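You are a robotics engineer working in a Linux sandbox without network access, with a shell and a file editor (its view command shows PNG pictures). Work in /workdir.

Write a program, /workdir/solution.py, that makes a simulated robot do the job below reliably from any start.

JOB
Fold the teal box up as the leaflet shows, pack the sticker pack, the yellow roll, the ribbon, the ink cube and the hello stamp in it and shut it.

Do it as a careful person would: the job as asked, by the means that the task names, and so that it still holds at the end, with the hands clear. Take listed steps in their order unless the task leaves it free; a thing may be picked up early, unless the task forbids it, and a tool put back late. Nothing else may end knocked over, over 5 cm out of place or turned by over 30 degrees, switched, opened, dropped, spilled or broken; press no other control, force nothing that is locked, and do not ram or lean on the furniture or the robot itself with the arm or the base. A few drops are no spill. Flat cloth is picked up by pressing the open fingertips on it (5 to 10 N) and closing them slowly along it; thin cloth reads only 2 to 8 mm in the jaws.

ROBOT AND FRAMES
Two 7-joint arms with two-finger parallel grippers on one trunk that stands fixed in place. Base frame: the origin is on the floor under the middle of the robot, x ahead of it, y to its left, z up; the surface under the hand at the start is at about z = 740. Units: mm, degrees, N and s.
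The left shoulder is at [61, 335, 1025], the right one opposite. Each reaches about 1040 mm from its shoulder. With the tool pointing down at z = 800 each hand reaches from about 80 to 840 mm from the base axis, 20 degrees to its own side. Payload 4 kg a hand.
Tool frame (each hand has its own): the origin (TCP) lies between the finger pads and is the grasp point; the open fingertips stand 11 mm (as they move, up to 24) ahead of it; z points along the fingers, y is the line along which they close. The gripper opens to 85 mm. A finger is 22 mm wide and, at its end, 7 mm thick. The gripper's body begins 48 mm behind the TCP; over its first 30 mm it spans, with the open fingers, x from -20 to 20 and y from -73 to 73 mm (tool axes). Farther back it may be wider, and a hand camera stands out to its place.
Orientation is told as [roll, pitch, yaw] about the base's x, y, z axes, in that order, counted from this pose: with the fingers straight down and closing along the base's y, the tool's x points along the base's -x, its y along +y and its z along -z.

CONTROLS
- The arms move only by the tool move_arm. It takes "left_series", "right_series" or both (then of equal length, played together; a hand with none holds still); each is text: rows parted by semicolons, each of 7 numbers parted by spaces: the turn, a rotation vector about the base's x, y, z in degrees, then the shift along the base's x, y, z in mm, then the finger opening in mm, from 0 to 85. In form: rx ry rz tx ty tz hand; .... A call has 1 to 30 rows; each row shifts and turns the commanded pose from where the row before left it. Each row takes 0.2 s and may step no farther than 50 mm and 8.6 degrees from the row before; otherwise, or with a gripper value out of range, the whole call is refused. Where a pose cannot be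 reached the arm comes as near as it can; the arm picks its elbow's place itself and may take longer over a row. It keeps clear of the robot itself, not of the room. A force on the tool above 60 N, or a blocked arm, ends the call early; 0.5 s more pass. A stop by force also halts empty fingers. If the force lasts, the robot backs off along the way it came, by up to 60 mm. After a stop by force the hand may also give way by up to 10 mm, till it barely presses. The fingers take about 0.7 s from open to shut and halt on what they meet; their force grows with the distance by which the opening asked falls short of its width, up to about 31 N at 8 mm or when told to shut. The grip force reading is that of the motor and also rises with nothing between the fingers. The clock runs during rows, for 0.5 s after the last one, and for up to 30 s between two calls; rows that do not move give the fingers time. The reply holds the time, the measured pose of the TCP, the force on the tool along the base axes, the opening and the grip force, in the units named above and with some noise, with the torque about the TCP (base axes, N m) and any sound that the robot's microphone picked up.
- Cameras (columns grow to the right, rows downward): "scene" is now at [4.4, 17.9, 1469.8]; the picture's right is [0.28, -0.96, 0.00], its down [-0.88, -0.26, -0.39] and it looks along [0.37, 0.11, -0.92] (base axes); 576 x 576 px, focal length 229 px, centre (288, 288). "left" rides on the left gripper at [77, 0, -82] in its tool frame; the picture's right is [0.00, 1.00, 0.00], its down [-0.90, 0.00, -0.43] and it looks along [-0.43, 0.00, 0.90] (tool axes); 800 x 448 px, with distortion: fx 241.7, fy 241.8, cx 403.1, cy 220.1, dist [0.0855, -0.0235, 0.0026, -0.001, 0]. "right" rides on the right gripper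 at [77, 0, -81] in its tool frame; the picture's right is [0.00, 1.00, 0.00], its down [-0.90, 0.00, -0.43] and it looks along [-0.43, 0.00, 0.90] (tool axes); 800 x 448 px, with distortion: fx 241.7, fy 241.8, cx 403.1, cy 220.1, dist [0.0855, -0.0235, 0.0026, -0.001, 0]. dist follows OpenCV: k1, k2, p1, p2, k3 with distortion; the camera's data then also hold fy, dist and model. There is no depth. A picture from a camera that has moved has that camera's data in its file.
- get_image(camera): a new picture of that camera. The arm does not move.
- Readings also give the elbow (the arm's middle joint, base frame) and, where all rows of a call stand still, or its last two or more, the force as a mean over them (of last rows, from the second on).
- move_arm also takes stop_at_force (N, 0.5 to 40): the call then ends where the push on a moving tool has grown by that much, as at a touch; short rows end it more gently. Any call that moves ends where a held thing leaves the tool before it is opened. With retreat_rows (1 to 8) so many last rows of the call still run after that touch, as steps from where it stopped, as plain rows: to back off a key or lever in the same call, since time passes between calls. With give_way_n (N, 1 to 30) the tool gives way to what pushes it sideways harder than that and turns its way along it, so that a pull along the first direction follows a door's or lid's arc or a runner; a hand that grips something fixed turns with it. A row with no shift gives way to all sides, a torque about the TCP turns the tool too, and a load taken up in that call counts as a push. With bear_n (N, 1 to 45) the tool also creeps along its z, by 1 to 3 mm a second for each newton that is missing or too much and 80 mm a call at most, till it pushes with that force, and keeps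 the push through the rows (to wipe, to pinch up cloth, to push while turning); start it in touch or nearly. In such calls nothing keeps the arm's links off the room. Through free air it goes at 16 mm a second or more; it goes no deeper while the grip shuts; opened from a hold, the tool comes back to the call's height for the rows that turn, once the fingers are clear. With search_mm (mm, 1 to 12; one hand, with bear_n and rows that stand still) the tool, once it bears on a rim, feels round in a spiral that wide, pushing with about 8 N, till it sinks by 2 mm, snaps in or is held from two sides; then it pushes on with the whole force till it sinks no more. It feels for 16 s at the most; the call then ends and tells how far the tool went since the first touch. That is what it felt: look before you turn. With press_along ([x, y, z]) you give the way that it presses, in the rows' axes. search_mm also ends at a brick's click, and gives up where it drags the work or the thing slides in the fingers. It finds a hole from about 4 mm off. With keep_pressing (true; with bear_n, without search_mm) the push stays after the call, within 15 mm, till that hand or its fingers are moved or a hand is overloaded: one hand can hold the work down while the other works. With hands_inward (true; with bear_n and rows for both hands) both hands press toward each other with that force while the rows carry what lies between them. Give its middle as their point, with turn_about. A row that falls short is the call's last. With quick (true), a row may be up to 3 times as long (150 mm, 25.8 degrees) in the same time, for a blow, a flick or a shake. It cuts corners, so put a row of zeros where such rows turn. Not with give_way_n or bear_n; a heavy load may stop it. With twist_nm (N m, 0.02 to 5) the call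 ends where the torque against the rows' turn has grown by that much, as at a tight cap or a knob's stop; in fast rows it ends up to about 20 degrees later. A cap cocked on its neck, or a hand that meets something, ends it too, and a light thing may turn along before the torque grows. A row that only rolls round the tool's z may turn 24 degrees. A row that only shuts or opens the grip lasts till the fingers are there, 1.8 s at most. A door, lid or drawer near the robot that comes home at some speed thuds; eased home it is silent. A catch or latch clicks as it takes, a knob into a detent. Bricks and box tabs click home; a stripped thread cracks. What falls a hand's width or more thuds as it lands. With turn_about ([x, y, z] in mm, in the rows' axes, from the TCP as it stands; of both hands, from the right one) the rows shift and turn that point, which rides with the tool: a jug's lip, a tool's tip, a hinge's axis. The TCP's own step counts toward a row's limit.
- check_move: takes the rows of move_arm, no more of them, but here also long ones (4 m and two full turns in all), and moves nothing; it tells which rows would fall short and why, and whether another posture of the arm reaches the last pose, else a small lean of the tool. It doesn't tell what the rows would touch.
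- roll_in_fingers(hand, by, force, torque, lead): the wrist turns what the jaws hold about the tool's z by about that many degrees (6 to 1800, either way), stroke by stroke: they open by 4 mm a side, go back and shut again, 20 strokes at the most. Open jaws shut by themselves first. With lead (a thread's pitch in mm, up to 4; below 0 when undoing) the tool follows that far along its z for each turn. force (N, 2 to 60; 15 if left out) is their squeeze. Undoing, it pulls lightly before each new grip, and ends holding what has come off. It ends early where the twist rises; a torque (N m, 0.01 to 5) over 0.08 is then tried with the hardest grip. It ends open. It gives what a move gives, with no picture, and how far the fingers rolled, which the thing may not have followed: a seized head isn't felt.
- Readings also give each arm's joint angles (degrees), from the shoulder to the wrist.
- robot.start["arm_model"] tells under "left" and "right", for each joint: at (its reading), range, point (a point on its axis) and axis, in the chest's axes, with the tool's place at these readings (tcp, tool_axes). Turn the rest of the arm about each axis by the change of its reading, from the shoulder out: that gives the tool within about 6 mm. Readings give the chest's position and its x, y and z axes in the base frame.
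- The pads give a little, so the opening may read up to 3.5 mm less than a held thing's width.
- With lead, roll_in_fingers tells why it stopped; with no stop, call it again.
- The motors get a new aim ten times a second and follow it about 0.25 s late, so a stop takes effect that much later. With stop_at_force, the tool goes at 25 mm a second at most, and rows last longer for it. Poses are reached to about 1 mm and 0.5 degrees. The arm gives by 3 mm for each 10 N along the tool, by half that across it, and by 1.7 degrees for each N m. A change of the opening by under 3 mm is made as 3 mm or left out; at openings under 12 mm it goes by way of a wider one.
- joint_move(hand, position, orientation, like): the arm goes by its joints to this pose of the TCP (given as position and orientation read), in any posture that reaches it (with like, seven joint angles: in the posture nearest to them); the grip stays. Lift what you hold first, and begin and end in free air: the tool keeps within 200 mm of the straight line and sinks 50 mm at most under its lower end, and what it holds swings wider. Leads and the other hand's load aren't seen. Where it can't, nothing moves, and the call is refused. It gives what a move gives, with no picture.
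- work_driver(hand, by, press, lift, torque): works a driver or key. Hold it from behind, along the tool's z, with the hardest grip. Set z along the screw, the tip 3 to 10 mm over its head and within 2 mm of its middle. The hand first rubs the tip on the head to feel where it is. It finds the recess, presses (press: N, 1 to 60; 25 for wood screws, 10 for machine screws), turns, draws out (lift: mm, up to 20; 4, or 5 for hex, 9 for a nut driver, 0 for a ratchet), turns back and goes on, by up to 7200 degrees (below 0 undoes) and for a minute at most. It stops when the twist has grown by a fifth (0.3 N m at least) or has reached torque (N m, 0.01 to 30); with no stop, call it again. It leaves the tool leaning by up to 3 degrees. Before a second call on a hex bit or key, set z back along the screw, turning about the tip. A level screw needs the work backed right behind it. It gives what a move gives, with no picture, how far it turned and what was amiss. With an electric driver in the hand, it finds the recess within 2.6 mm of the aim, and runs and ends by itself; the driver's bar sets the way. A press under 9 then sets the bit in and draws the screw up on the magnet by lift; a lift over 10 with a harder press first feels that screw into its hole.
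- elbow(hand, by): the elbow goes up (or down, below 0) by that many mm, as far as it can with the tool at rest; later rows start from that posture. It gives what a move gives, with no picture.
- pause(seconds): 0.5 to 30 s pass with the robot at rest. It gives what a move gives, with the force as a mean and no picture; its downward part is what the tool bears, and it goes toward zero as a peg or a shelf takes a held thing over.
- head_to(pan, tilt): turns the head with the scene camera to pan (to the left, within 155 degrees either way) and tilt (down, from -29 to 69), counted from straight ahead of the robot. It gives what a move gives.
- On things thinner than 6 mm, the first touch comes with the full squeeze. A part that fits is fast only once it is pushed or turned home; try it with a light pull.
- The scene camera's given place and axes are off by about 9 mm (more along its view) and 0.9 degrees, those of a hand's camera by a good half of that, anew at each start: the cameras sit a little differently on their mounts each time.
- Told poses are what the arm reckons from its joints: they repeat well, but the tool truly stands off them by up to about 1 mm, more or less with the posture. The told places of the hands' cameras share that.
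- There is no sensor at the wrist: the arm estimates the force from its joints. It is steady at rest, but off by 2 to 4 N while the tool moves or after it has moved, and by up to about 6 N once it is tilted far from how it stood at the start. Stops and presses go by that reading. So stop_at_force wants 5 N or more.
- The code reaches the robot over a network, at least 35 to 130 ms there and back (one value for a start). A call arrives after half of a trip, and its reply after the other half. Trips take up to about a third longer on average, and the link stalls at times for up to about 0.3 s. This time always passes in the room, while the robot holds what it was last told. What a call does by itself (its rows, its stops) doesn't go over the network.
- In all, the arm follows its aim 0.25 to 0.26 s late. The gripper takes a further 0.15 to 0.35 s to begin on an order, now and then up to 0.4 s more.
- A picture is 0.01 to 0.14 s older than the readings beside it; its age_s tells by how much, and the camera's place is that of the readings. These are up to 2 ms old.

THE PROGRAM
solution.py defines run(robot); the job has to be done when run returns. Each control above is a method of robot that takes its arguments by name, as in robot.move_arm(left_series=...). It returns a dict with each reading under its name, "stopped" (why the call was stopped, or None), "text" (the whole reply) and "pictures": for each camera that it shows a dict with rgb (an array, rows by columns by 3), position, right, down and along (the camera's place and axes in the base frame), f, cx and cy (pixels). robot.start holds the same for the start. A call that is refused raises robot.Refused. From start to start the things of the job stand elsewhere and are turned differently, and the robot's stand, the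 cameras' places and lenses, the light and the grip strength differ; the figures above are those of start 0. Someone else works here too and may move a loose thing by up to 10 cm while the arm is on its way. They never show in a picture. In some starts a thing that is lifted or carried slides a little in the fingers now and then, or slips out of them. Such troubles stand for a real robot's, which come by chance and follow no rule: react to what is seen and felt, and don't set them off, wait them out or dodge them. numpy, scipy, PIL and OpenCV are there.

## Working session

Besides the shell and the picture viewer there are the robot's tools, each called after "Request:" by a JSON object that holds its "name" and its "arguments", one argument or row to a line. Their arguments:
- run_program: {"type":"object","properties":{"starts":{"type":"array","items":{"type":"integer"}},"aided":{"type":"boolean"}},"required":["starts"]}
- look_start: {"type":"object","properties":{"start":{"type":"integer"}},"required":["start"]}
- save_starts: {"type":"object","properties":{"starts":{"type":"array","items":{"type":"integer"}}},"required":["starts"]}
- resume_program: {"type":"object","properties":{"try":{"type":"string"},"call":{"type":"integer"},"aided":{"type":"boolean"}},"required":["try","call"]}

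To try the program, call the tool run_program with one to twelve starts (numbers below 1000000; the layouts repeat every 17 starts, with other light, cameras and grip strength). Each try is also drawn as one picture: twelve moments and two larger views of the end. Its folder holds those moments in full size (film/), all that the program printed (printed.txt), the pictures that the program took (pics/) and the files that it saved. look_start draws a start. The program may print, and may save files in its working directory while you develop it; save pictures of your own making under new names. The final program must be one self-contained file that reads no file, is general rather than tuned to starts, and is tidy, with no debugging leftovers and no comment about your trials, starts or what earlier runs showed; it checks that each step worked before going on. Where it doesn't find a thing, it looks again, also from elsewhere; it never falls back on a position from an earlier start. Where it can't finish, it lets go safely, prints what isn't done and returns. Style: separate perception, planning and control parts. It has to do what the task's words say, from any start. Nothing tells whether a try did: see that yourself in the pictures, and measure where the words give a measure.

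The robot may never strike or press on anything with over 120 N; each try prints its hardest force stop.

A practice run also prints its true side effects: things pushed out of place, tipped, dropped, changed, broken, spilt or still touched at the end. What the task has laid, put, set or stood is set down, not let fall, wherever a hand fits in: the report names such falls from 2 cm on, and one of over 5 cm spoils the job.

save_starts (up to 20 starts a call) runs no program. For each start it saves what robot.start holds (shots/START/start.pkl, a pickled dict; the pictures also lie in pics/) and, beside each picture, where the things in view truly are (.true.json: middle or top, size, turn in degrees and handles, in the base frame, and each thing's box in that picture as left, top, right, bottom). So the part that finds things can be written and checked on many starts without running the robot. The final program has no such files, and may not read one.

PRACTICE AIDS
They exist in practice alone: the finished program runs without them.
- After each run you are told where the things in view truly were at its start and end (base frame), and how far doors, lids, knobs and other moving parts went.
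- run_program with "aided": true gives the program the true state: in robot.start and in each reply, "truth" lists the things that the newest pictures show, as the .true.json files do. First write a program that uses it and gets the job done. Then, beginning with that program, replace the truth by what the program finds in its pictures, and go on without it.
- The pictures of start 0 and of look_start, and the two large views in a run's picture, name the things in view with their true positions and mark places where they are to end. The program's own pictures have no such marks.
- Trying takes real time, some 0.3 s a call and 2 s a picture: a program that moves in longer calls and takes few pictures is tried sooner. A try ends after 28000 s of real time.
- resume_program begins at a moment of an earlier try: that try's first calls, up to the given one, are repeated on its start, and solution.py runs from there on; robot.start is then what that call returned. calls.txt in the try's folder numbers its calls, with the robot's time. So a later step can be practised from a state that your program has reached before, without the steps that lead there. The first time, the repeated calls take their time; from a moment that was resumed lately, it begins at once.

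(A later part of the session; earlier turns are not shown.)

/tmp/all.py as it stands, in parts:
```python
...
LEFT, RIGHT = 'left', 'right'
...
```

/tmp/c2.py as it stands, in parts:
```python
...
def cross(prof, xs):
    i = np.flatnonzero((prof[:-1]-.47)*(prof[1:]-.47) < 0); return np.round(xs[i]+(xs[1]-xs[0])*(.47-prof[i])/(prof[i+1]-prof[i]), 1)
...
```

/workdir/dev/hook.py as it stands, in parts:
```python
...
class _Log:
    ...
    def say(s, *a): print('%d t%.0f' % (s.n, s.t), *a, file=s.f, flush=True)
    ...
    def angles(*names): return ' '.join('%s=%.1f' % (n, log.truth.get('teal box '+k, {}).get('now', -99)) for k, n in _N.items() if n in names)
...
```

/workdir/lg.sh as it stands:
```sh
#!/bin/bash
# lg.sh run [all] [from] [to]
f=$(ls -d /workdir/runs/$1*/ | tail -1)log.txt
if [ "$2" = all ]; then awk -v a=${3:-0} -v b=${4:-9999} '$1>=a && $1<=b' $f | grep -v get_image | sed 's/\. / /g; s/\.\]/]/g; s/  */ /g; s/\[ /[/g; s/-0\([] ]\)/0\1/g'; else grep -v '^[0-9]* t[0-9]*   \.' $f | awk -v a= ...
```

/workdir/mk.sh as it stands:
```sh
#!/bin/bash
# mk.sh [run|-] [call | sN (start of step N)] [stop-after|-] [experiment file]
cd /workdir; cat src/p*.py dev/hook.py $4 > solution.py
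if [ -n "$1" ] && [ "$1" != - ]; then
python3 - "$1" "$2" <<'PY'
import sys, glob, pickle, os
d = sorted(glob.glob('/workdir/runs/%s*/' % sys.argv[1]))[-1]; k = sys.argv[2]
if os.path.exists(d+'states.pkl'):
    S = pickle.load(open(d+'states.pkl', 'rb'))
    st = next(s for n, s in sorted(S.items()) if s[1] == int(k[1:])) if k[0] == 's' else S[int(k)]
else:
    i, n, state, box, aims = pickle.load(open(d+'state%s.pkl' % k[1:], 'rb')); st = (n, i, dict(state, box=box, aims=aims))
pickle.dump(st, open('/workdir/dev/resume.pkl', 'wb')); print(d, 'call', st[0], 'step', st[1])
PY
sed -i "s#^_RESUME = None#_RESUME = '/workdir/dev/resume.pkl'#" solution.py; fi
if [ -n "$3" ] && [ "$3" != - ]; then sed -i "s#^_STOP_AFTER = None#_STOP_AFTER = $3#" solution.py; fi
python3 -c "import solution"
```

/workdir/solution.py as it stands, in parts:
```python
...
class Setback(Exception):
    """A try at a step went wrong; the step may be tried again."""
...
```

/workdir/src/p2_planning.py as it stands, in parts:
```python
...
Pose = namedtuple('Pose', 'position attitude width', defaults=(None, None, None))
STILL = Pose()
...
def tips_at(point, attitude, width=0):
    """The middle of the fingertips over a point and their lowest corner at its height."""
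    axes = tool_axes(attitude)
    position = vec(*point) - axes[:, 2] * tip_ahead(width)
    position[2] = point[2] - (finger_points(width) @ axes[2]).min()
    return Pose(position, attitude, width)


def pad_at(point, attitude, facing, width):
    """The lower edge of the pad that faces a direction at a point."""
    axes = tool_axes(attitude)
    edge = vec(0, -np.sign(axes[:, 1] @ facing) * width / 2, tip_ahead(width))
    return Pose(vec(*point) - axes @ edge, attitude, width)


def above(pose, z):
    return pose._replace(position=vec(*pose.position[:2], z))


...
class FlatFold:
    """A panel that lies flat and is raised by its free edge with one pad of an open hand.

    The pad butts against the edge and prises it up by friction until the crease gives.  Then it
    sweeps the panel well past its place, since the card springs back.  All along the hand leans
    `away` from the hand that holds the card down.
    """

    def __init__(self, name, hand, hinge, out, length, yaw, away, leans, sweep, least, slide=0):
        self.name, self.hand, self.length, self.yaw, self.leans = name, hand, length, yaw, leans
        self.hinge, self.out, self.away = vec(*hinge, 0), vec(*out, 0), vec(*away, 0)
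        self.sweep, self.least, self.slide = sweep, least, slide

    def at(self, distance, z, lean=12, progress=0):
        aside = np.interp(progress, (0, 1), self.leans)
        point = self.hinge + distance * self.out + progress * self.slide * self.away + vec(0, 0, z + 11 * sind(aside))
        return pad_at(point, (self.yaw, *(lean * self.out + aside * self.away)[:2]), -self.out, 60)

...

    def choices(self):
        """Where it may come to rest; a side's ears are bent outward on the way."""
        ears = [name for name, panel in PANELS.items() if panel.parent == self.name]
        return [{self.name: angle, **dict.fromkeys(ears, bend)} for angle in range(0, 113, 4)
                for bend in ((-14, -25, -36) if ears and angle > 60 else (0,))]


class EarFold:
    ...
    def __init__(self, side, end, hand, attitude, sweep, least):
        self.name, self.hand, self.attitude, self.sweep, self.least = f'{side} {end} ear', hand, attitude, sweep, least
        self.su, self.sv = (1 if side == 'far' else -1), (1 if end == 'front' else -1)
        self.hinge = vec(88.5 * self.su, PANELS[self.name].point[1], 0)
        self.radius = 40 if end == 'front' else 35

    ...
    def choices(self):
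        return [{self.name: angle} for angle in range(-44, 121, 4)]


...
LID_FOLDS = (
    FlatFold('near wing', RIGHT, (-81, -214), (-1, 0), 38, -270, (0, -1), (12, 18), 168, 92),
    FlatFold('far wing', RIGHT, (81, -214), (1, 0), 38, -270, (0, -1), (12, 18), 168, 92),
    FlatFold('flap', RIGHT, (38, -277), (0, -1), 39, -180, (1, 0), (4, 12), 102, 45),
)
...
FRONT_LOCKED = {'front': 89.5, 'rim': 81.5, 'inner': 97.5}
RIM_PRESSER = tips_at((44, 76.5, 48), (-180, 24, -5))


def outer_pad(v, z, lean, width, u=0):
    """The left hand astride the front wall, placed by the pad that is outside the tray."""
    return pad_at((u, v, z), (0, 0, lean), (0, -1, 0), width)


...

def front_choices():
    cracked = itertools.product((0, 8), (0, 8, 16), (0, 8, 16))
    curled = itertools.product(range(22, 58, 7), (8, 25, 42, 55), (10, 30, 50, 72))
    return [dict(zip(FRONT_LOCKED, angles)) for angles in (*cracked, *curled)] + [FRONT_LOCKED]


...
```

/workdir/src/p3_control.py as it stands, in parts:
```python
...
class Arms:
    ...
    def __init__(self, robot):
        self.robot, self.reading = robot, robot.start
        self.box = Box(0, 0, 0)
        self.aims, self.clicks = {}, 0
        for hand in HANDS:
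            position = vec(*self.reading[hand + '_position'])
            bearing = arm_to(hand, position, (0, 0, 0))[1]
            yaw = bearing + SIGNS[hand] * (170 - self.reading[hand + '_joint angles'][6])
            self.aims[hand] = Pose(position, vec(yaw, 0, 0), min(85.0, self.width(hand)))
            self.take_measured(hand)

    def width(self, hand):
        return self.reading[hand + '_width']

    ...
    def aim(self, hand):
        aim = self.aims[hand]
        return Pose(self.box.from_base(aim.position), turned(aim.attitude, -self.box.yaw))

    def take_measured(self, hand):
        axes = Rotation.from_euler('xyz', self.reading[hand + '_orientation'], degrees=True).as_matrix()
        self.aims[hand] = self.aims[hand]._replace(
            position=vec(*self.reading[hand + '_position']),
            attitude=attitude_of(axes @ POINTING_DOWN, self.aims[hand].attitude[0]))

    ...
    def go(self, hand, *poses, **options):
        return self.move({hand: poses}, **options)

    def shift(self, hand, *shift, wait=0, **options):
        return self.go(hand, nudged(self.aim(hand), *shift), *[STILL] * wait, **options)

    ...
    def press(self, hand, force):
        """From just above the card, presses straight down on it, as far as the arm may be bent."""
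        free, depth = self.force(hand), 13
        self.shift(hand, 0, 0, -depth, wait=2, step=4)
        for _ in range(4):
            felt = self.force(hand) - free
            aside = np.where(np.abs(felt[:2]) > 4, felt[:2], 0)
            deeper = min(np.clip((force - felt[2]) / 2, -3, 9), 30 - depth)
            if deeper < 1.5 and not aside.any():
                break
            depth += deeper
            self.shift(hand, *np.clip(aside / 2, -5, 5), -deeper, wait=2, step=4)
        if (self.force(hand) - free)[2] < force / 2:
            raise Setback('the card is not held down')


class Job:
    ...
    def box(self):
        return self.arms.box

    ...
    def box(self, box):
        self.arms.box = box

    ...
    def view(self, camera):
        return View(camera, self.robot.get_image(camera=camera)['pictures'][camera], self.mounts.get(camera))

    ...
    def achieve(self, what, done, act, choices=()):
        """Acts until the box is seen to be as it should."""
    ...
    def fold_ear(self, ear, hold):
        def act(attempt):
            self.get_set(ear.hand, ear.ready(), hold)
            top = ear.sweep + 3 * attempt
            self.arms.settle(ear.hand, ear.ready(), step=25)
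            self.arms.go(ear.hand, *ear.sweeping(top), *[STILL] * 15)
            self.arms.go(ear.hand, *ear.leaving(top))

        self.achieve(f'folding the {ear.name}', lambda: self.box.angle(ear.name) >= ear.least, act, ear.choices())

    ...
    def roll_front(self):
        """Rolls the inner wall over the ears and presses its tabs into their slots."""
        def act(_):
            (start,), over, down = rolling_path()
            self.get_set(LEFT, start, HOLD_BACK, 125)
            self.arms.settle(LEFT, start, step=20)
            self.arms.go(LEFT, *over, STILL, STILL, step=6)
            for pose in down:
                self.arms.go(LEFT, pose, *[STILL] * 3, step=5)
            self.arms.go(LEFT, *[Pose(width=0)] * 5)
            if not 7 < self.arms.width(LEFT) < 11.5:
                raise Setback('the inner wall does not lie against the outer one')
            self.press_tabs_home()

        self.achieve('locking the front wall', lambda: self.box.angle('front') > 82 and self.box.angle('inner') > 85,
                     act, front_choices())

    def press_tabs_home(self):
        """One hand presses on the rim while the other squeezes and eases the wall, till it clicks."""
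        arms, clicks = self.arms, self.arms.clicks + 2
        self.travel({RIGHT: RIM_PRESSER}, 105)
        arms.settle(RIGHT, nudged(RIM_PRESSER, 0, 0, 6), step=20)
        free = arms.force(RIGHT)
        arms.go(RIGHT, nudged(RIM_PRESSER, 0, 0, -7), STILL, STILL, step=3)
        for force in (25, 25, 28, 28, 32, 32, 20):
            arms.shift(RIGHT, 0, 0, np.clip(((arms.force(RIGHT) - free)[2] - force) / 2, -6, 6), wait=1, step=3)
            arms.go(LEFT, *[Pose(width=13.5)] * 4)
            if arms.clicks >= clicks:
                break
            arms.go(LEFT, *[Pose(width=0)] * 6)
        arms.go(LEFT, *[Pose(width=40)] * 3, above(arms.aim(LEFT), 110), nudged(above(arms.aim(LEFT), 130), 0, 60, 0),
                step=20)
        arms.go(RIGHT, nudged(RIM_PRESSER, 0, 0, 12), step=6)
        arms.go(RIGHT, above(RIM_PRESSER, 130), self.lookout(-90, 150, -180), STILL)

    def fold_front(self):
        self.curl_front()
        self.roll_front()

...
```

```bash
cd /workdir; W=170 ./lg.sh 049_start14 all 99 200 | sed 's/err .*front /front /; s/ The .*//' | cut -c1-150
```

```text
99 t213 M 0.82 0.60 all 0.78 [447.1 -236 -0.7] err [0.1 0 0.3] fs 78/78 ns 79/80 ffe 85/85 fbe 89/88 nfe 84/86 nbe 89/88
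99 t213 ===== 3 the front wall
100 t220 travel 1379 l [-56 114 125] F[-1 0 0] w0.0 r [1 -57 23] F[0 -3 34] w0.0 
101 t222 travel 1380 l [-1 154 124] F[-1 1 0] w60.4 r [1 -57 23] F[1 -2 33] w0.0 
102 t222 crack 1457 l [-1 153 50] F[0 1 1] w60.8 r [1 -57 23] F[0 -2 35] w0.0 
103 t224 crack 1458 l [-1 154 34] F[-1 1 1] w60.8 r [1 -57 23] F[0 -2 34] w0.0 
104 t226 crack 1460 l [2 147 22] F[0 7 6] w62.0 r [1 -57 23] F[1 -2 34] w0.0 
105 t228 crack 1461 l [2 145 20] F[-2 21 10] w63.6 r [1 -57 23] F[-3 -15 35] w0.0 
106 t232 crack 1467 l [2 136 47] F[-3 22 10] w63.6 r [1 -57 23] F[-3 -15 34] w0.0 
107 t235 crack 1468 l [1 149 37] F[-1 0 1] w60.0 r [1 -57 23] F[0 -2 34] w0.0 
108 t240 act 1539 l [1 112 75] F[-1 5 1] w60.8 r [1 -57 23] F[0 -2 34] w0.0 
109 t244 act 1540 l [1 33 69] F[-1 2 6] w61.6 r [1 -57 23] F[0 -2 34] w0.0 
110 t248 act 1541 l [0 121 124] F[0 0 0] w60.0 r [1 -57 23] F[0 -2 34] w0.0 
112 t248 M 0.56 0.61 all 0.59 [447.1 -236 -0.7] front 38/38 rim 27/45 inner 32/11
113 t261 travel 1380 l [-42 169 124] F[-1 -1 0] w40.0 r [1 -57 23] F[0 -3 35] w0.0 
114 t262 act 1550 l [-42 169 63] F[-1 0 0] w40.0 r [1 -57 23] F[0 -2 34] w0.0 
115 t268 act 1551 l [-41 64 60] F[0 3 6] w34.8 r [1 -57 23] F[1 -2 34] w0.0 
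116 t270 act 1553 l [-41 66 55] F[1 1 2] w31.2 r [1 -59 24] F[-2 -3 3] w0.0 stopped in row 4 (left hand): the held thing left the tool; the commanded 
117 t271 act 1553 l [-41 67 54] F[1 0 4] w30.8 r [1 -59 24] F[-3 -4 2] w0.0 stopped in row 2 (left hand): the held thing left the tool; the commanded 
118 t272 act 1553 l [-41 67 53] F[1 1 7] w30.4 r [1 -59 23] F[-3 -7 39] w0.0 
119 t274 act 1553 l [-42 70 46] F[1 0 6] w24.0 r [1 -59 23] F[-3 -7 39] w0.0 
120 t276 act 1553 l [-42 72 38] F[-1 1 0] w22.4 r [1 -59 24] F[-2 -3 2] w0.0 stopped in row 5 (left hand): the held thing left the tool; the commanded
121 t278 act 1553 l [-42 72 38] F[-1 -1 0] w22.4 r [1 -59 23] F[-3 -7 40] w0.0 
122 t279 act 1553 l [-42 73 38] F[-2 0 8] w20.8 r [1 -59 23] F[-3 -7 40] w0.0 
123 t280 act 1553 l [-42 74 39] F[-1 -3 7] w18.8 r [1 -59 23] F[-3 -7 40] w0.0 
124 t282 act 1554 l [-42 74 39] F[-1 -3 7] w18.4 r [1 -59 23] F[-3 -6 40] w0.0 
124 t282 !! locking the front wall: the inner wall does not lie against the outer one
125 t285 release 1427 l [-42 74 39] F[2 0 2] w46.4 r [1 -59 23] F[-3 -6 40] w0.0 
126 t287 release 1429 l [-42 79 151] F[0 2 0] w46.0 r [1 -59 23] F[-2 -6 40] w0.0 
127 t289 release 1429 l [-42 79 150] F[0 2 1] w46.0 r [-2 -57 148] F[0 -2 -1] w0.0 
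128 t295 travel 1380 l [0 149 200] F[-1 0 0] w0.0 r [1 -169 198] F[-1 2 -3] w0.0 
130 t295 M 0.91 0.83 all 0.88 [446.7 -236.3 -0.9] front 52/52 rim 54/57 inner 48/44
131 t312 travel 1380 l [-43 168 125] F[-2 0 1] w40.0 r [0 -58 124] F[1 -1 -2] w0.0 
133 t312 M 0.71 0.78 all 0.77 [446.6 -235.4 -0.9] front 52/52 rim 55/57 inner 47/44
134 t315 get_set 1442 l [-43 168 125] F[-1 0 1] w40.0 r [0 -58 48] F[0 -3 -3] w0.0 
135 t316 get_set 1443 l [-43 167 125] F[-2 0 1] w40.0 r [0 -58 30] F[0 -1 -1] w0.0 
136 t318 press 1258 l [-43 168 125] F[-1 0 1] w40.0 r [0 -58 24] F[-1 -2 15] w0.0 
137 t319 press 1266 l [-43 167 126] F[-1 0 1] w40.0 r [0 -58 23] F[-4 -3 35] w0.0 
138 t319 M 0.66 all 0.66 [446.9 -232.4 -0.5] front 55/52 rim 55/57 inner 47/44
139 t322 act 1550 l [-43 169 64] F[-2 0 0] w40.0 r [0 -61 23] F[-4 -3 35] w0.0 
140 t328 act 1551 l [-41 64 57] F[0 3 3] w34.0 r [0 -61 23] F[-3 -3 34] w0.0 
141 t330 act 1553 l [-42 68 50] F[0 -1 2] w31.6 r [0 -61 23] F[-3 -3 35] w0.0 
142 t331 act 1553 l [-41 70 45] F[0 0 3] w24.8 r [0 -61 23] F[-3 -3 35] w0.0 
143 t333 act 1553 l [-42 72 40] F[1 -3 5] w20.4 r [0 -61 23] F[-3 -3 34] w0.0 
144 t334 act 1553 l [-42 71 40] F[-1 -3 10] w18.8 r [0 -61 23] F[-3 -3 34] w0.0 
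145 t336 act 1553 l [-42 73 40] F[0 -5 11] w16.8 r [0 -61 23] F[-3 -3 34] w0.0 
146 t338 act 1554 l [-42 73 40] F[1 -5 11] w16.4 r [0 -61 23] F[-3 -3 34] w0.0 
146 t338 !! locking the front wall: the inner wall does not lie against the outer one
147 t341 release 1427 l [-42 73 40] F[0 -2 2] w44.4 r [0 -61 23] F[-3 -3 35] w0.0 
148 t343 release 1429 l [-42 79 150] F[0 0 0] w44.0 r [0 -61 23] F[-3 -3 34] w0.0 
149 t345 release 1429 l [-41 79 150] F[-1 1 0] w44.0 r [-1 -61 150] F[1 -2 -2] w0.0 
150 t351 travel 1380 l [1 149 200] F[1 1 1] w0.0 r [0 -170 200] F[-1 -1 -2] w0.0 
152 t351 M 0.87 0.79 all 0.84 [447.2 -235.7 -0.9] front 49/52 rim 44/57 inner 74/54
153 t368 travel 1380 l [-41 169 125] F[-1 -1 0] w40.0 r [1 -58 125] F[1 0 0] w0.0 
155 t368 M 0.69 0.72 all 0.72 [447 -234.9 -0.9] front 52/52 rim 42/57 inner 72/54
156 t370 get_set 1442 l [-41 168 125] F[-1 -1 1] w40.0 r [0 -58 50] F[0 -2 0] w0.0 
157 t372 get_set 1443 l [-41 168 125] F[-2 -1 1] w40.0 r [1 -59 31] F[0 -2 0] w0.0 
158 t373 press 1258 l [-41 168 125] F[-1 -1 1] w40.0 r [1 -59 24] F[-2 -3 11] w0.0 
159 t375 press 1266 l [-41 168 125] F[-2 -1 1] w40.0 r [1 -59 23] F[-5 -4 32] w0.0 
160 t376 press 1266 l [-41 168 125] F[-2 0 1] w40.0 r [1 -59 23] F[-2 -4 36] w0.0 
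161 t376 M 0.66 all 0.66 [447.4 -233 -0.4] front 55/52 rim 41/57 inner 71/54
162 t379 act 1550 l [-42 169 63] F[-1 0 0] w40.0 r [0 -60 23] F[-2 -4 36] w0.0 
163 t384 act 1551 l [-41 65 58] F[-1 2 3] w34.0 r [0 -60 23] F[-2 -4 36] w0.0 
164 t386 act 1553 l [-41 69 51] F[0 0 4] w28.0 r [0 -60 23] F[-2 -4 36] w0.0 
165 t388 act 1553 l [-42 72 46] F[1 -1 3] w24.4 r [0 -60 23] F[-2 -4 36] w0.0 
166 t389 act 1553 l [-41 73 39] F[1 -1 3] w20.8 r [0 -60 23] F[-2 -4 36] w0.0 
167 t391 act 1553 l [-42 73 38] F[0 -3 8] w17.2 r [0 -60 23] F[-2 -3 36] w0.0 
168 t393 act 1553 l [-42 75 38] F[-1 -5 6] w13.2 r [0 -60 23] F[-2 -3 36] w0.0 
169 t395 act 1554 l [-42 77 38] F[-1 -3 8] w9.2 r [0 -60 23] F[-1 -3 36] w0.0 
170 t396 let_go 1360 l [-41 77 37] F[-2 -1 9] w9.2 r [-2 -60 36] F[1 -1 -4] w0.0 
171 t397 travel 1379 l [-41 78 37] F[-2 -2 8] w9.2 r [-3 -61 106] F[-1 -2 -2] w0.0 
172 t399 travel 1380 l [-41 78 38] F[-1 -2 7] w9.2 r [53 75 105] F[-1 0 -1] w0.0 
173 t400 press_tabs_home 1566 l [-41 78 38] F[-1 -2 8] w9.2 r [53 75 82] F[-1 0 -2] w0.0 
174 t402 press_tabs_home 1568 l [-41 78 37] F[-1 -2 8] w9.2 r [54 75 75] F[-5 -2 12] w0.0 
175 t404 press_tabs_home 1570 l [-41 78 37] F[0 -2 7] w9.2 r [54 75 75] F[-7 -2 22] w0.0 
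176 t406 press_tabs_home 1571 l [-41 78 38] F[0 -1 0] w13.2 r [54 75 73] F[-4 -1 18] w0.0 heard: click, click 
177 t411 press_tabs_home 1575 l [-41 79 101] F[1 0 0] w40.0 r [54 75 73] F[-4 -1 18] w0.0 time: 411.4
178 t413 press_tabs_home 1575 l [-42 80 102] F[1 1 1] w40.0 r [54 76 73] F[-9 -3 36] w0.0 time: 412.6
179 t415 press_tabs_home 1575 l [-42 139 130] F[-1 0 0] w40.0 r [55 76 72] F[-11 -4 54] w0.0 
180 t417 press_tabs_home 1577 l [-41 138 129] F[-1 0 0] w40.0 r [55 75 73] F[-1 0 10] w0.0 
181 t418 press_tabs_home 1578 l [-41 139 129] F[0 0 0] w40.0 r [-1 -92 129] F[-1 0 -4] w0.0 
183 t418 M 0.65 0.87 all 0.79 [449.7 -233.6 -0.9] front 90/89 rim 82/95 inner 98/84
183 t418 ===== 4 the back wall
184 t433 travel 1380 l [0 115 105] F[-2 0 1] w0.0 r [-1 -121 84] F[0 -3 -2] w0.0 
186 t433 M 0.69 0.73 all 0.74 [449.5 -232.6 -0.9] front 93/89 rim 82/95 inner 98/84
187 t435 get_set 1442 l [0 114 105] F[-2 -1 1] w0.0 r [-1 -121 29] F[-1 -2 -1] w0.0 
188 t438 get_set 1443 l [1 115 105] F[-2 0 0] w0.0 r [-1 -121 23] F[-6 -4 30] w0.0 
189 t440 press 1258 l [1 115 105] F[-1 -1 0] w0.0 r [-1 -121 23] F[-10 -5 58] w0.0 
190 t440 press 1266 l [1 115 104] F[-2 0 0] w0.0 r [0 -122 24] F[-2 -4 4] w0.0 stopped in row 1 (right hand): the force on the tool passed its limit a
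190 t440 !! creasing the back wall: stopped in row 1 (right hand): the force on the tool passed its limit at 62 N (the readings are from after the sto
191 t442 release 1429 l [1 115 150] F[-1 0 1] w0.0 r [0 -122 24] F[-2 -4 4] w0.0 
192 t444 release 1429 l [1 115 150] F[-1 0 1] w0.0 r [0 -122 148] F[1 -1 -3] w0.0 
193 t448 travel 1380 l [1 150 200] F[0 0 0] w0.0 r [0 -170 198] F[-1 0 -3] w0.0 
195 t448 M 0.83 0.89 all 0.89 [449.4 -233.5 -0.7] front 90/89 rim 82/95 inner 98/84 back 0/0
196 t457 travel 1380 l [1 114 105] F[-2 0 -1] w0.0 r [1 -119 103] F[-2 -4 -1] w0.0 
198 t457 M 0.70 0.75 all 0.76 [449.3 -233 -0.6] front 92/89 rim 82/95 inner 98/84 back 0/0
199 t459 get_set 1442 l [1 114 105] F[-2 0 0] w0.0 r [1 -119 48] F[-2 -2 -1] w0.0 
200 t460 get_set 1443 l [1 114 104] F[-2 0 0] w0.0 r [0 -119 29] F[0 -2 0] w0.0 
```

```bash
cd /workdir; cat > dev/x_lean.py <<'EOF'

_WATCH = ('front', 'rim', 'inner')
def experiment(job, arms):
    for lean, w in ((0, 18), (5, 17), (10, 15), (15, 12), (20, 10), (10, 9), (0, 9), (-10, 9), (-18, 9), (0, 9)):
        arms.go(LEFT, outer_pad(83, 13, lean, w, u=-42)._replace(width=0), STILL, STILL, step=5)
        job.log.say('lean', lean)
        job.view(RIGHT)
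        job.log.say(job.angles('front', 'rim', 'inner'))
    return False
EOF
./mk.sh 049_start14 124 - dev/x_lean.py
```

```text
/workdir/runs/049_start14/ call 124 step 3
```

Request:
{"name": "resume_program", "arguments": {
  "try": "049_start14",
  "call": 124,
  "aided": true
}}

```text
start 14: the program ran to its end; ended at 300 s after 20 calls; force stops 0; side effects: order is still touched; order front is still touched; order inner is still touched; picture: runs/052_start14/film.png
truly, at the start (base frame, mm): teal box middle [493.0, -213.0, 741.0], turned 179.0 degrees; sticker pack middle [442.0, 82.0, 748.0], turned -137.0 degrees; teal box inside top [493.0, -215.0, 743.0], turned 179.0 degrees; yellow roll middle [559.0, 100.0, 751.0], turned 87.0 degrees; ribbon middle [347.0, 65.0, 749.0], turned 105.0 degrees; ink cube middle [412.0, 184.0, 749.0], turned 37.0 degrees; hello stamp middle [506.0, 185.0, 750.0], turned -159.0 degrees; black thumb nut middle [550.0, 400.0, 867.0], turned -90.0 degrees; white drive gear middle [550.0, 400.0, 853.0], turned -90.0 degrees; orange collar middle [550.0, 400.0, 841.0], turned -90.0 degrees; new roller middle [500.0, 280.0, 754.0], turned -90.0 degrees; ball bearing middle [550.0, 400.0, 829.0], turned -90.0 degrees; brass sleeve middle [550.0, 400.0, 815.0], turned -90.0 degrees; green guide wheel middle [550.0, 400.0, 801.0], turned -90.0 degrees; worn roller middle [550.0, 400.0, 782.0], turned -90.0 degrees; teal box front wall middle [494.0, -109.0, 741.0], turned to -0.0 degrees (shut 90.0, open 0.0)
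truly, at the end (base frame, mm): teal box middle [449.0, -235.0, 741.0], turned 179.0 degrees; sticker pack middle [442.0, 82.0, 748.0], turned -137.0 degrees; teal box inside top [449.0, -237.0, 743.0], turned 179.0 degrees; yellow roll middle [559.0, 100.0, 751.0], turned 87.0 degrees; ribbon middle [347.0, 65.0, 749.0], turned 105.0 degrees; ink cube middle [412.0, 184.0, 749.0], turned 37.0 degrees; hello stamp middle [506.0, 185.0, 750.0], turned -159.0 degrees; teal box right front ear middle [391.0, -156.0, 765.0], turned to 89.6 degrees (shut 90.0, open 0.0); teal box wall top middle [450.0, -157.0, 787.0], turned to 79.9 degrees (shut 90.0, open 0.0); teal box inner wall middle [450.0, -160.0, 765.0], turned to 100.6 degrees (shut 90.0, open 0.0); teal box front wall middle [450.0, -154.0, 764.0], turned to 89.9 degrees (shut 90.0, open 0.0); teal box back wall middle [447.0, -340.0, 741.0], turned to 0.4 degrees (shut 90.0, open 0.0); teal box right back ear middle [386.0, -314.0, 764.0], turned to 87.9 degrees (shut 90.0, open 0.0); teal box left back ear middle [509.0, -316.0, 764.0], turned to 87.9 degrees (shut 90.0, open 0.0); teal box right side middle [362.0, -234.0, 764.0], turned to 88.7 degrees (shut 90.0, open 0.0); teal box left front ear middle [508.0, -158.0, 765.0], turned to 89.6 degrees (shut 90.0, open 0.0)
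truly, parts that move: teal box front wall turns from 90 (shut) to 0 (open) degrees: -0 at the start, -0.2 to 90.7 on the way, 89.9 at the end; teal box lid turns from 90 (shut) to 0 (open) degrees: 0 at the start, -0.4 to 0 on the way, -0.2 at the end; teal box back wall turns from 90 (shut) to 0 (open) degrees: -0 at the start, -0.1 to 0.4 on the way, 0.4 at the end; teal box inner wall turns from 90 (shut) to 0 (open) degrees: 0 at the start, 0 to 108.6 on the way, 100.6 at the end; teal box wall top turns from 90 (shut) to 0 (open) degrees: -0 at the start, -0 to 98.4 on the way, 79.9 at the end; teal box right lid wing turns from 90 (shut) to 0 (open) degrees: 0 at the start, 0 to 0 on the way, 0 at the end; teal box left lid wing turns from 90 (shut) to 0 (open) degrees: 0 at the start, 0 to 0 on the way, -0 at the end; teal box right back ear turns from 90 (shut) to 0 (open) degrees: 0 at the start, -55.1 to 156 on the way, 87.9 at the end
```

```bash
cd /workdir; ./lg.sh 052_start14 all | cut -c1-160 | sed 's/experiment [0-9]* //'
```

```text
125 t284 l [-42 75 39] F[-2 2 1] w18.0 r [1 -59 23] F[-3 -6 40] w0.0 front=88.9 rim=81.1 inner=84.4 
125 t284 lean 0
126 t284 front=89.0 rim=80.9 inner=84.8
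127 t285 l [-42 78 39] F[-3 3 3] w13.2 r [1 -59 23] F[-3 -7 40] w0.0 front=89.2 rim=71.9 inner=101.2 
127 t285 lean 5
128 t285 front=89.2 rim=71.8 inner=101.3
129 t287 l [-42 80 39] F[-1 -4 0] w13.2 r [1 -59 23] F[-2 -6 40] w0.0 front=89.3 rim=68.6 inner=105.4 
129 t287 lean 10
130 t287 front=89.3 rim=68.6 inner=105.4
131 t289 l [-42 81 40] F[-1 -7 1] w15.6 r [1 -59 23] F[-3 -6 40] w0.0 front=88.9 rim=66.4 inner=102.9 
131 t289 lean 15
132 t289 front=88.9 rim=66.4 inner=102.9
133 t290 l [-42 82 40] F[-1 -7 2] w18.4 r [1 -59 23] F[-3 -6 40] w0.0 front=88.4 rim=63.6 inner=100.6 
133 t290 lean 20
134 t290 front=88.4 rim=63.6 inner=100.6
135 t292 l [-42 81 40] F[-2 -5 2] w13.6 r [1 -59 23] F[-2 -5 40] w0.0 front=89.1 rim=71.9 inner=100.9 
135 t292 lean 10
136 t292 front=89.1 rim=71.9 inner=100.9
137 t294 l [-42 79 42] F[-3 3 8] w9.2 r [1 -59 23] F[-2 -6 40] w0.0 front=90.0 rim=71.6 inner=108.6 
137 t294 lean 0
138 t294 front=90.0 rim=71.6 inner=108.5
139 t297 l [-42 77 41] F[-5 10 8] w13.2 r [1 -59 23] F[-2 -6 40] w0.0 front=90.6 rim=77.6 inner=102.8 
139 t297 lean -10
140 t297 front=90.6 rim=77.6 inner=102.8
141 t298 l [-42 76 40] F[-7 14 10] w17.2 r [1 -59 23] F[-2 -6 39] w0.0 front=90.6 rim=80.0 inner=100.5 heard: click, click 
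141 t298 lean -18
142 t298 front=90.6 rim=80.0 inner=100.5
143 t300 l [-41 79 40] F[-1 2 5] w9.2 r [1 -59 23] F[-2 -6 40] w0.0 front=89.9 rim=79.9 inner=100.6 
143 t300 lean 0
144 t300 front=89.9 rim=79.9 inner=100.6
```

```bash
cd /workdir; grep -A14 "^177 " runs/049_start14/log.txt | cut -c1-600 | head -30; grep "^116 " runs/049_start14/log.txt
```

```text
177 t411   . press_tabs_home 1575 l [-41.  79. 101.] F[1. 0. 0.] w40.0 r [54. 75. 73.] F[-4. -1. 18.] w0.0    time: 411.4
left_position: [406.5, -153.8, 841.1]
left_orientation: [0.1, 0.1, -0.6]
left_ft_force: [0.9, 0.2, 0.0]
left_moment: [-0.07, 0.39, 0.27]
left_width: 40.0
left_gripper_force: 0.1
left_joint angles: [71.1, 52.4, 35.3, 69.9, -30.0, 66.7, 145.8]
left_elbow: [175.0, 15.1, 1278.0]
left hand out of reach, approached as far as the arm can: row 7 (row 7: the arm would meet the other arm; short by 10.0 mm and 0.0 degrees)
right_position: [501.9, -158.6, 813.3]
right_orientation: [-5.6, -23.7, -178.9]
right_ft_force: [-3.9, -0.9, 17.9]
right_moment: [0.16, 0.24, -0.12]
right_width: 0.0
116 t270   . act 1553 l [-41.  66.  55.] F[1. 1. 2.] w31.2 r [  1. -59.  24.] F[-2. -3.  3.] w0.0   stopped in row 4 (left hand): the held thing left the tool; the commanded pose is now the measured one 
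```

```bash
cd /workdir; python3 - <<'EOF'
import re
p='src/p2_planning.py'; s=open(p).read()
def rep(a,b,cnt=1):
    global s
    assert s.count(a)>=1, a
    s=s.replace(a,b) if cnt==0 else s.replace(a,b,cnt)
rep("""    `away` from the hand that holds the card down.
""","""    `away` from the hand that holds the card down, toed in so that the pad's low corner leads.
""")
rep("""        aside = np.interp(progress, (0, 1), self.leans)
""","""        aside = np.interp(progress, (0, 1), self.leans)
        yaw = self.yaw - 3 * (1 - progress) * np.cross(self.away, self.out)[2] * (aside > 0)
""")
rep("return pad_at(point, (self.yaw, *(lean","return pad_at(point, (yaw, *(lean")
rep("(12, 18), 168, 92)","(12, 18), 172, 92)",0)
rep("(1, 0), (4, 12), 102, 45)","(1, 0), (2, 12), 102, 45)")
rep("""RIM_PRESSER = tips_at((44, 76.5, 48), (-180, 24, -5))
""","")
rep("""def front_choices():""",'''def rocking_path(*leans):
    """Leans the hand that pinches the doubled wall, which shears the inner wall up or down."""
    return [outer_pad(83, 13, lean, 9, u=-42)._replace(width=0) for lean in leans]


def front_choices():''')
rep("""        self.su, self.sv = (1""","""        self.side, self.su, self.sv = f'{side} side', (1""")
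rep("""    def choices(self):
        return [{self.name: angle} for angle in range(-44, 121, 4)]""",'''    def choices(self, box):
        """Where it may come to rest; its side may sag under the sweep."""
        return [{self.name: angle, self.side: box.angle(self.side) - sag}
                for angle in range(-44, 121, 4) for sag in ((0, 5, 10) if angle > 60 else (0,))]''')
open(p,'w').write(s)

p='src/p3_control.py'; s=open(p).read()
rep("""                self.take_measured(hand)
                misses.append""","""                if stop or f'{hand} hand out of reach' in self.reading['text']:
                    self.take_measured(hand)
                misses.append""")
rep("< force / 2:","< force / 3:")
rep("act, ear.choices())","act,\n                     ear.choices(self.box))")
a=s.index("            self.arms.go(LEFT, *[Pose(width=0)] * 5)\n            if not 7 <")
b=s.index("        self.achieve('locking the front wall'")
s=s[:a]+"""            self.arms.go(LEFT, *rocking_path(0, 0, 0, 0, 5, 10, 10, 5, 0, 0, 0), step=5)
            if not 7 < self.arms.width(LEFT) < 11.5:
                raise Setback('the inner wall does not lie against the outer one')
            self.rock_tabs_home()

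"""+s[b:]
a=s.index("    def press_tabs_home(self):"); b=s.index("    def fold_front(self):")
s=s[:a]+'''    def rock_tabs_home(self):
        """Shears the pinched inner wall down till both its tabs have clicked into their slots."""
        arms, clicks = self.arms, self.arms.clicks + 2
        for lean in (-19, -23, -27):
            arms.go(LEFT, *rocking_path(-6, -12, lean, lean, lean, -12, -6, 0, 0), step=5)
            arms.go(LEFT, *[Pose(width=16)] * 4)
            if arms.clicks >= clicks:
                break
            arms.go(LEFT, *rocking_path(0, 0, 0, 0))
        arms.go(LEFT, *[Pose(width=40)] * 3, above(arms.aim(LEFT), 110), step=20)
        arms.shift(LEFT, 0, 60, 20, wait=1)

'''+s[b:]
open(p,'w').write(s)
EOF
cat > dev/x_w.py <<'EOF'

_WATCH = ('front', 'rim', 'inner')
EOF
./mk.sh 049_start14 s3 3 dev/x_w.py; grep -n "def fold_front" -B45 solution.py | head -60
```

```text
/workdir/runs/049_start14/ call 99 step 3
1538-        def bend():
1539-            return sum(map(self.box.angle, FRONT_LOCKED))
1540-
1541-        def act(attempt):
1542-            self.get_set(LEFT, FRONT_EDGE.ready(), HOLD_BACK, 125)
1543-            if bend() < 10:
1544-                self.crack(FRONT_EDGE, 19 + 3 * attempt)
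1545-            else:
1546-                self.arms.settle(LEFT, FRONT_EDGE.ready(), step=15)
1547-            up, over, back = curling_path()
1548-            self.arms.go(LEFT, *up, step=5)
1549-            self.arms.go(LEFT, *over, *[STILL] * 6, step=8)
1550-            self.arms.go(LEFT, *back, above(back[-1], 125), step=12)
1551-
1552-        self.achieve('raising the front wall', lambda: bend() > 60, act, front_choices())
1553-
1554-    def roll_front(self):
1555-        """Rolls the inner wall over the ears and presses its tabs into their slots."""
1556-        def act(_):
1557-            (start,), over, down = rolling_path()
1558-            self.get_set(LEFT, start, HOLD_BACK, 125)
1559-            self.arms.settle(LEFT, start, step=20)
1560-            self.arms.go(LEFT, *over, STILL, STILL, step=6)
1561-            for pose in down:
1562-                self.arms.go(LEFT, pose, *[STILL] * 3, step=5)
1563-            self.arms.go(LEFT, *rocking_path(0, 0, 0, 0, 5, 10, 10, 5, 0, 0, 0), step=5)
1564-            if not 7 < self.arms.width(LEFT) < 11.5:
1565-                raise Setback('the inner wall does not lie against the outer one')
1566-            self.rock_tabs_home()
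1567-
1568-        self.achieve('locking the front wall', lambda: self.box.angle('front') > 82 and self.box.angle('inner') > 85,
1569-                     act, front_choices())
1570-
1571-    def rock_tabs_home(self):
1572-        """Shears the pinched inner wall down till both its tabs have clicked into their slots."""
1573-        arms, clicks = self.arms, self.arms.clicks + 2
1574-        for lean in (-19, -23, -27):
1575-            arms.go(LEFT, *rocking_path(-6, -12, lean, lean, lean, -12, -6, 0, 0), step=5)
1576-            arms.go(LEFT, *[Pose(width=16)] * 4)
1577-            if arms.clicks >= clicks:
1578-                break
1579-            arms.go(LEFT, *rocking_path(0, 0, 0, 0))
1580-        arms.go(LEFT, *[Pose(width=40)] * 3, above(arms.aim(LEFT), 110), step=20)
1581-        arms.shift(LEFT, 0, 60, 20, wait=1)
1582-
1583:    def fold_front(self):
```

```bash
cd /workdir; python3 - <<'EOF'
p='src/p2_planning.py'; s=open(p).read()
s=s.replace(" * (aside > 0)\n","\n").replace("(1, 0), (2, 12), 102, 45)","(1, 0), (0, 12), 102, 45)")
open(p,'w').write(s)
p='src/p3_control.py'; s=open(p).read()
s=s.replace("""        self.achieve('locking the front wall', lambda: self.box.angle('front') > 82 and self.box.angle('inner') > 85,
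                     act, front_choices())""","""        self.achieve('locking the front wall', lambda: sum(map(self.box.angle, FRONT_LOCKED)) > 250, act, front_choices())""")
open(p,'w').write(s)
EOF
./mk.sh 049_start14 s3 - dev/x_w.py
```

```text
/workdir/runs/049_start14/ call 99 step 3
```

Request:
{"name": "resume_program", "arguments": {
  "try": "049_start14",
  "call": 99,
  "aided": true
}}

```text
start 14: the program ran to its end; ended at 1118 s after 339 calls; force stops 0; side effects: none; picture: runs/053_start14/film.png
truly, at the start (base frame, mm): teal box middle [493.0, -213.0, 741.0], turned 179.0 degrees; sticker pack middle [442.0, 82.0, 748.0], turned -137.0 degrees; teal box inside top [493.0, -215.0, 743.0], turned 179.0 degrees; yellow roll middle [559.0, 100.0, 751.0], turned 87.0 degrees; ribbon middle [347.0, 65.0, 749.0], turned 105.0 degrees; ink cube middle [412.0, 184.0, 749.0], turned 37.0 degrees; hello stamp middle [506.0, 185.0, 750.0], turned -159.0 degrees; black thumb nut middle [550.0, 400.0, 867.0], turned -90.0 degrees; white drive gear middle [550.0, 400.0, 853.0], turned -90.0 degrees; orange collar middle [550.0, 400.0, 841.0], turned -90.0 degrees; new roller middle [500.0, 280.0, 754.0], turned -90.0 degrees; ball bearing middle [550.0, 400.0, 829.0], turned -90.0 degrees; brass sleeve middle [550.0, 400.0, 815.0], turned -90.0 degrees; green guide wheel middle [550.0, 400.0, 801.0], turned -90.0 degrees; worn roller middle [550.0, 400.0, 782.0], turned -90.0 degrees; teal box front wall middle [494.0, -109.0, 741.0], turned to -0.0 degrees (shut 90.0, open 0.0)
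truly, at the end (base frame, mm): teal box middle [440.0, -230.0, 741.0], turned -178.0 degrees; sticker pack middle [410.0, -205.0, 751.0], turned -178.0 degrees; teal box inside top [440.0, -232.0, 743.0], turned -178.0 degrees; yellow roll middle [559.0, 100.0, 751.0], turned 87.0 degrees; ribbon middle [347.0, 65.0, 749.0], turned 105.0 degrees; hello stamp middle [506.0, 185.0, 750.0], turned -159.0 degrees; teal box right side middle [353.0, -233.0, 764.0], turned to 88.7 degrees (shut 90.0, open 0.0); teal box right back ear middle [381.0, -311.0, 765.0], turned to 87.0 degrees (shut 90.0, open 0.0); teal box wall top middle [438.0, -152.0, 787.0], turned to 80.1 degrees (shut 90.0, open 0.0); teal box right front ear middle [380.0, -154.0, 765.0], turned to 89.6 degrees (shut 90.0, open 0.0); teal box inner wall middle [438.0, -156.0, 766.0], turned to 98.9 degrees (shut 90.0, open 0.0); teal box front wall middle [438.0, -149.0, 764.0], turned to 89.4 degrees (shut 90.0, open 0.0); teal box lid flap middle [447.0, -465.0, 885.0], turned to 50.6 degrees (shut 90.0, open 0.0); teal box right lid wing middle [366.0, -399.0, 834.0], turned to 99.7 degrees (shut 90.0, open 0.0); teal box back wall middle [443.0, -329.0, 756.0], turned to 39.5 degrees (shut 90.0, open 0.0); teal box left back ear middle [504.0, -308.0, 765.0], turned to 87.1 degrees (shut 90.0, open 0.0)
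truly, parts that move: teal box front wall turns from 90 (shut) to 0 (open) degrees: -0 at the start, -0.2 to 90.7 on the way, 89.4 at the end; teal box lid turns from 90 (shut) to 0 (open) degrees: 0 at the start, -0.4 to 1.5 on the way, -0.1 at the end; teal box back wall turns from 90 (shut) to 0 (open) degrees: -0 at the start, -0.1 to 91.1 on the way, 39.5 at the end; teal box inner wall turns from 90 (shut) to 0 (open) degrees: 0 at the start, 0 to 106.8 on the way, 98.9 at the end; teal box wall top turns from 90 (shut) to 0 (open) degrees: -0 at the start, -0 to 98.5 on the way, 80.1 at the end; teal box right lid wing turns from 90 (shut) to 0 (open) degrees: 0 at the start, 0 to 171.1 on the way, 99.7 at the end; teal box left lid wing turns from 90 (shut) to 0 (open) degrees: 0 at the start, 0 to 170 on the way, 99.4 at the end; teal box right back ear turns from 90 (shut) to 0 (open) degrees: 0 at the start, -55.1 to 156 on the way, 87 at the end
locking the front wall: the inner wall does not lie against the outer one
packing the sticker pack: it was not found at close range
packing the sticker pack: there is no room to take it
packing the sticker pack: there is no room to take it
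packing the sticker pack: it was not found at close range
packing the sticker pack: there is no room to take it
packing the sticker pack: there is no room to take it
packing the sticker pack: there is no room to take it
Stopped at packing the sticker pack the sticker pack could not be packed
```

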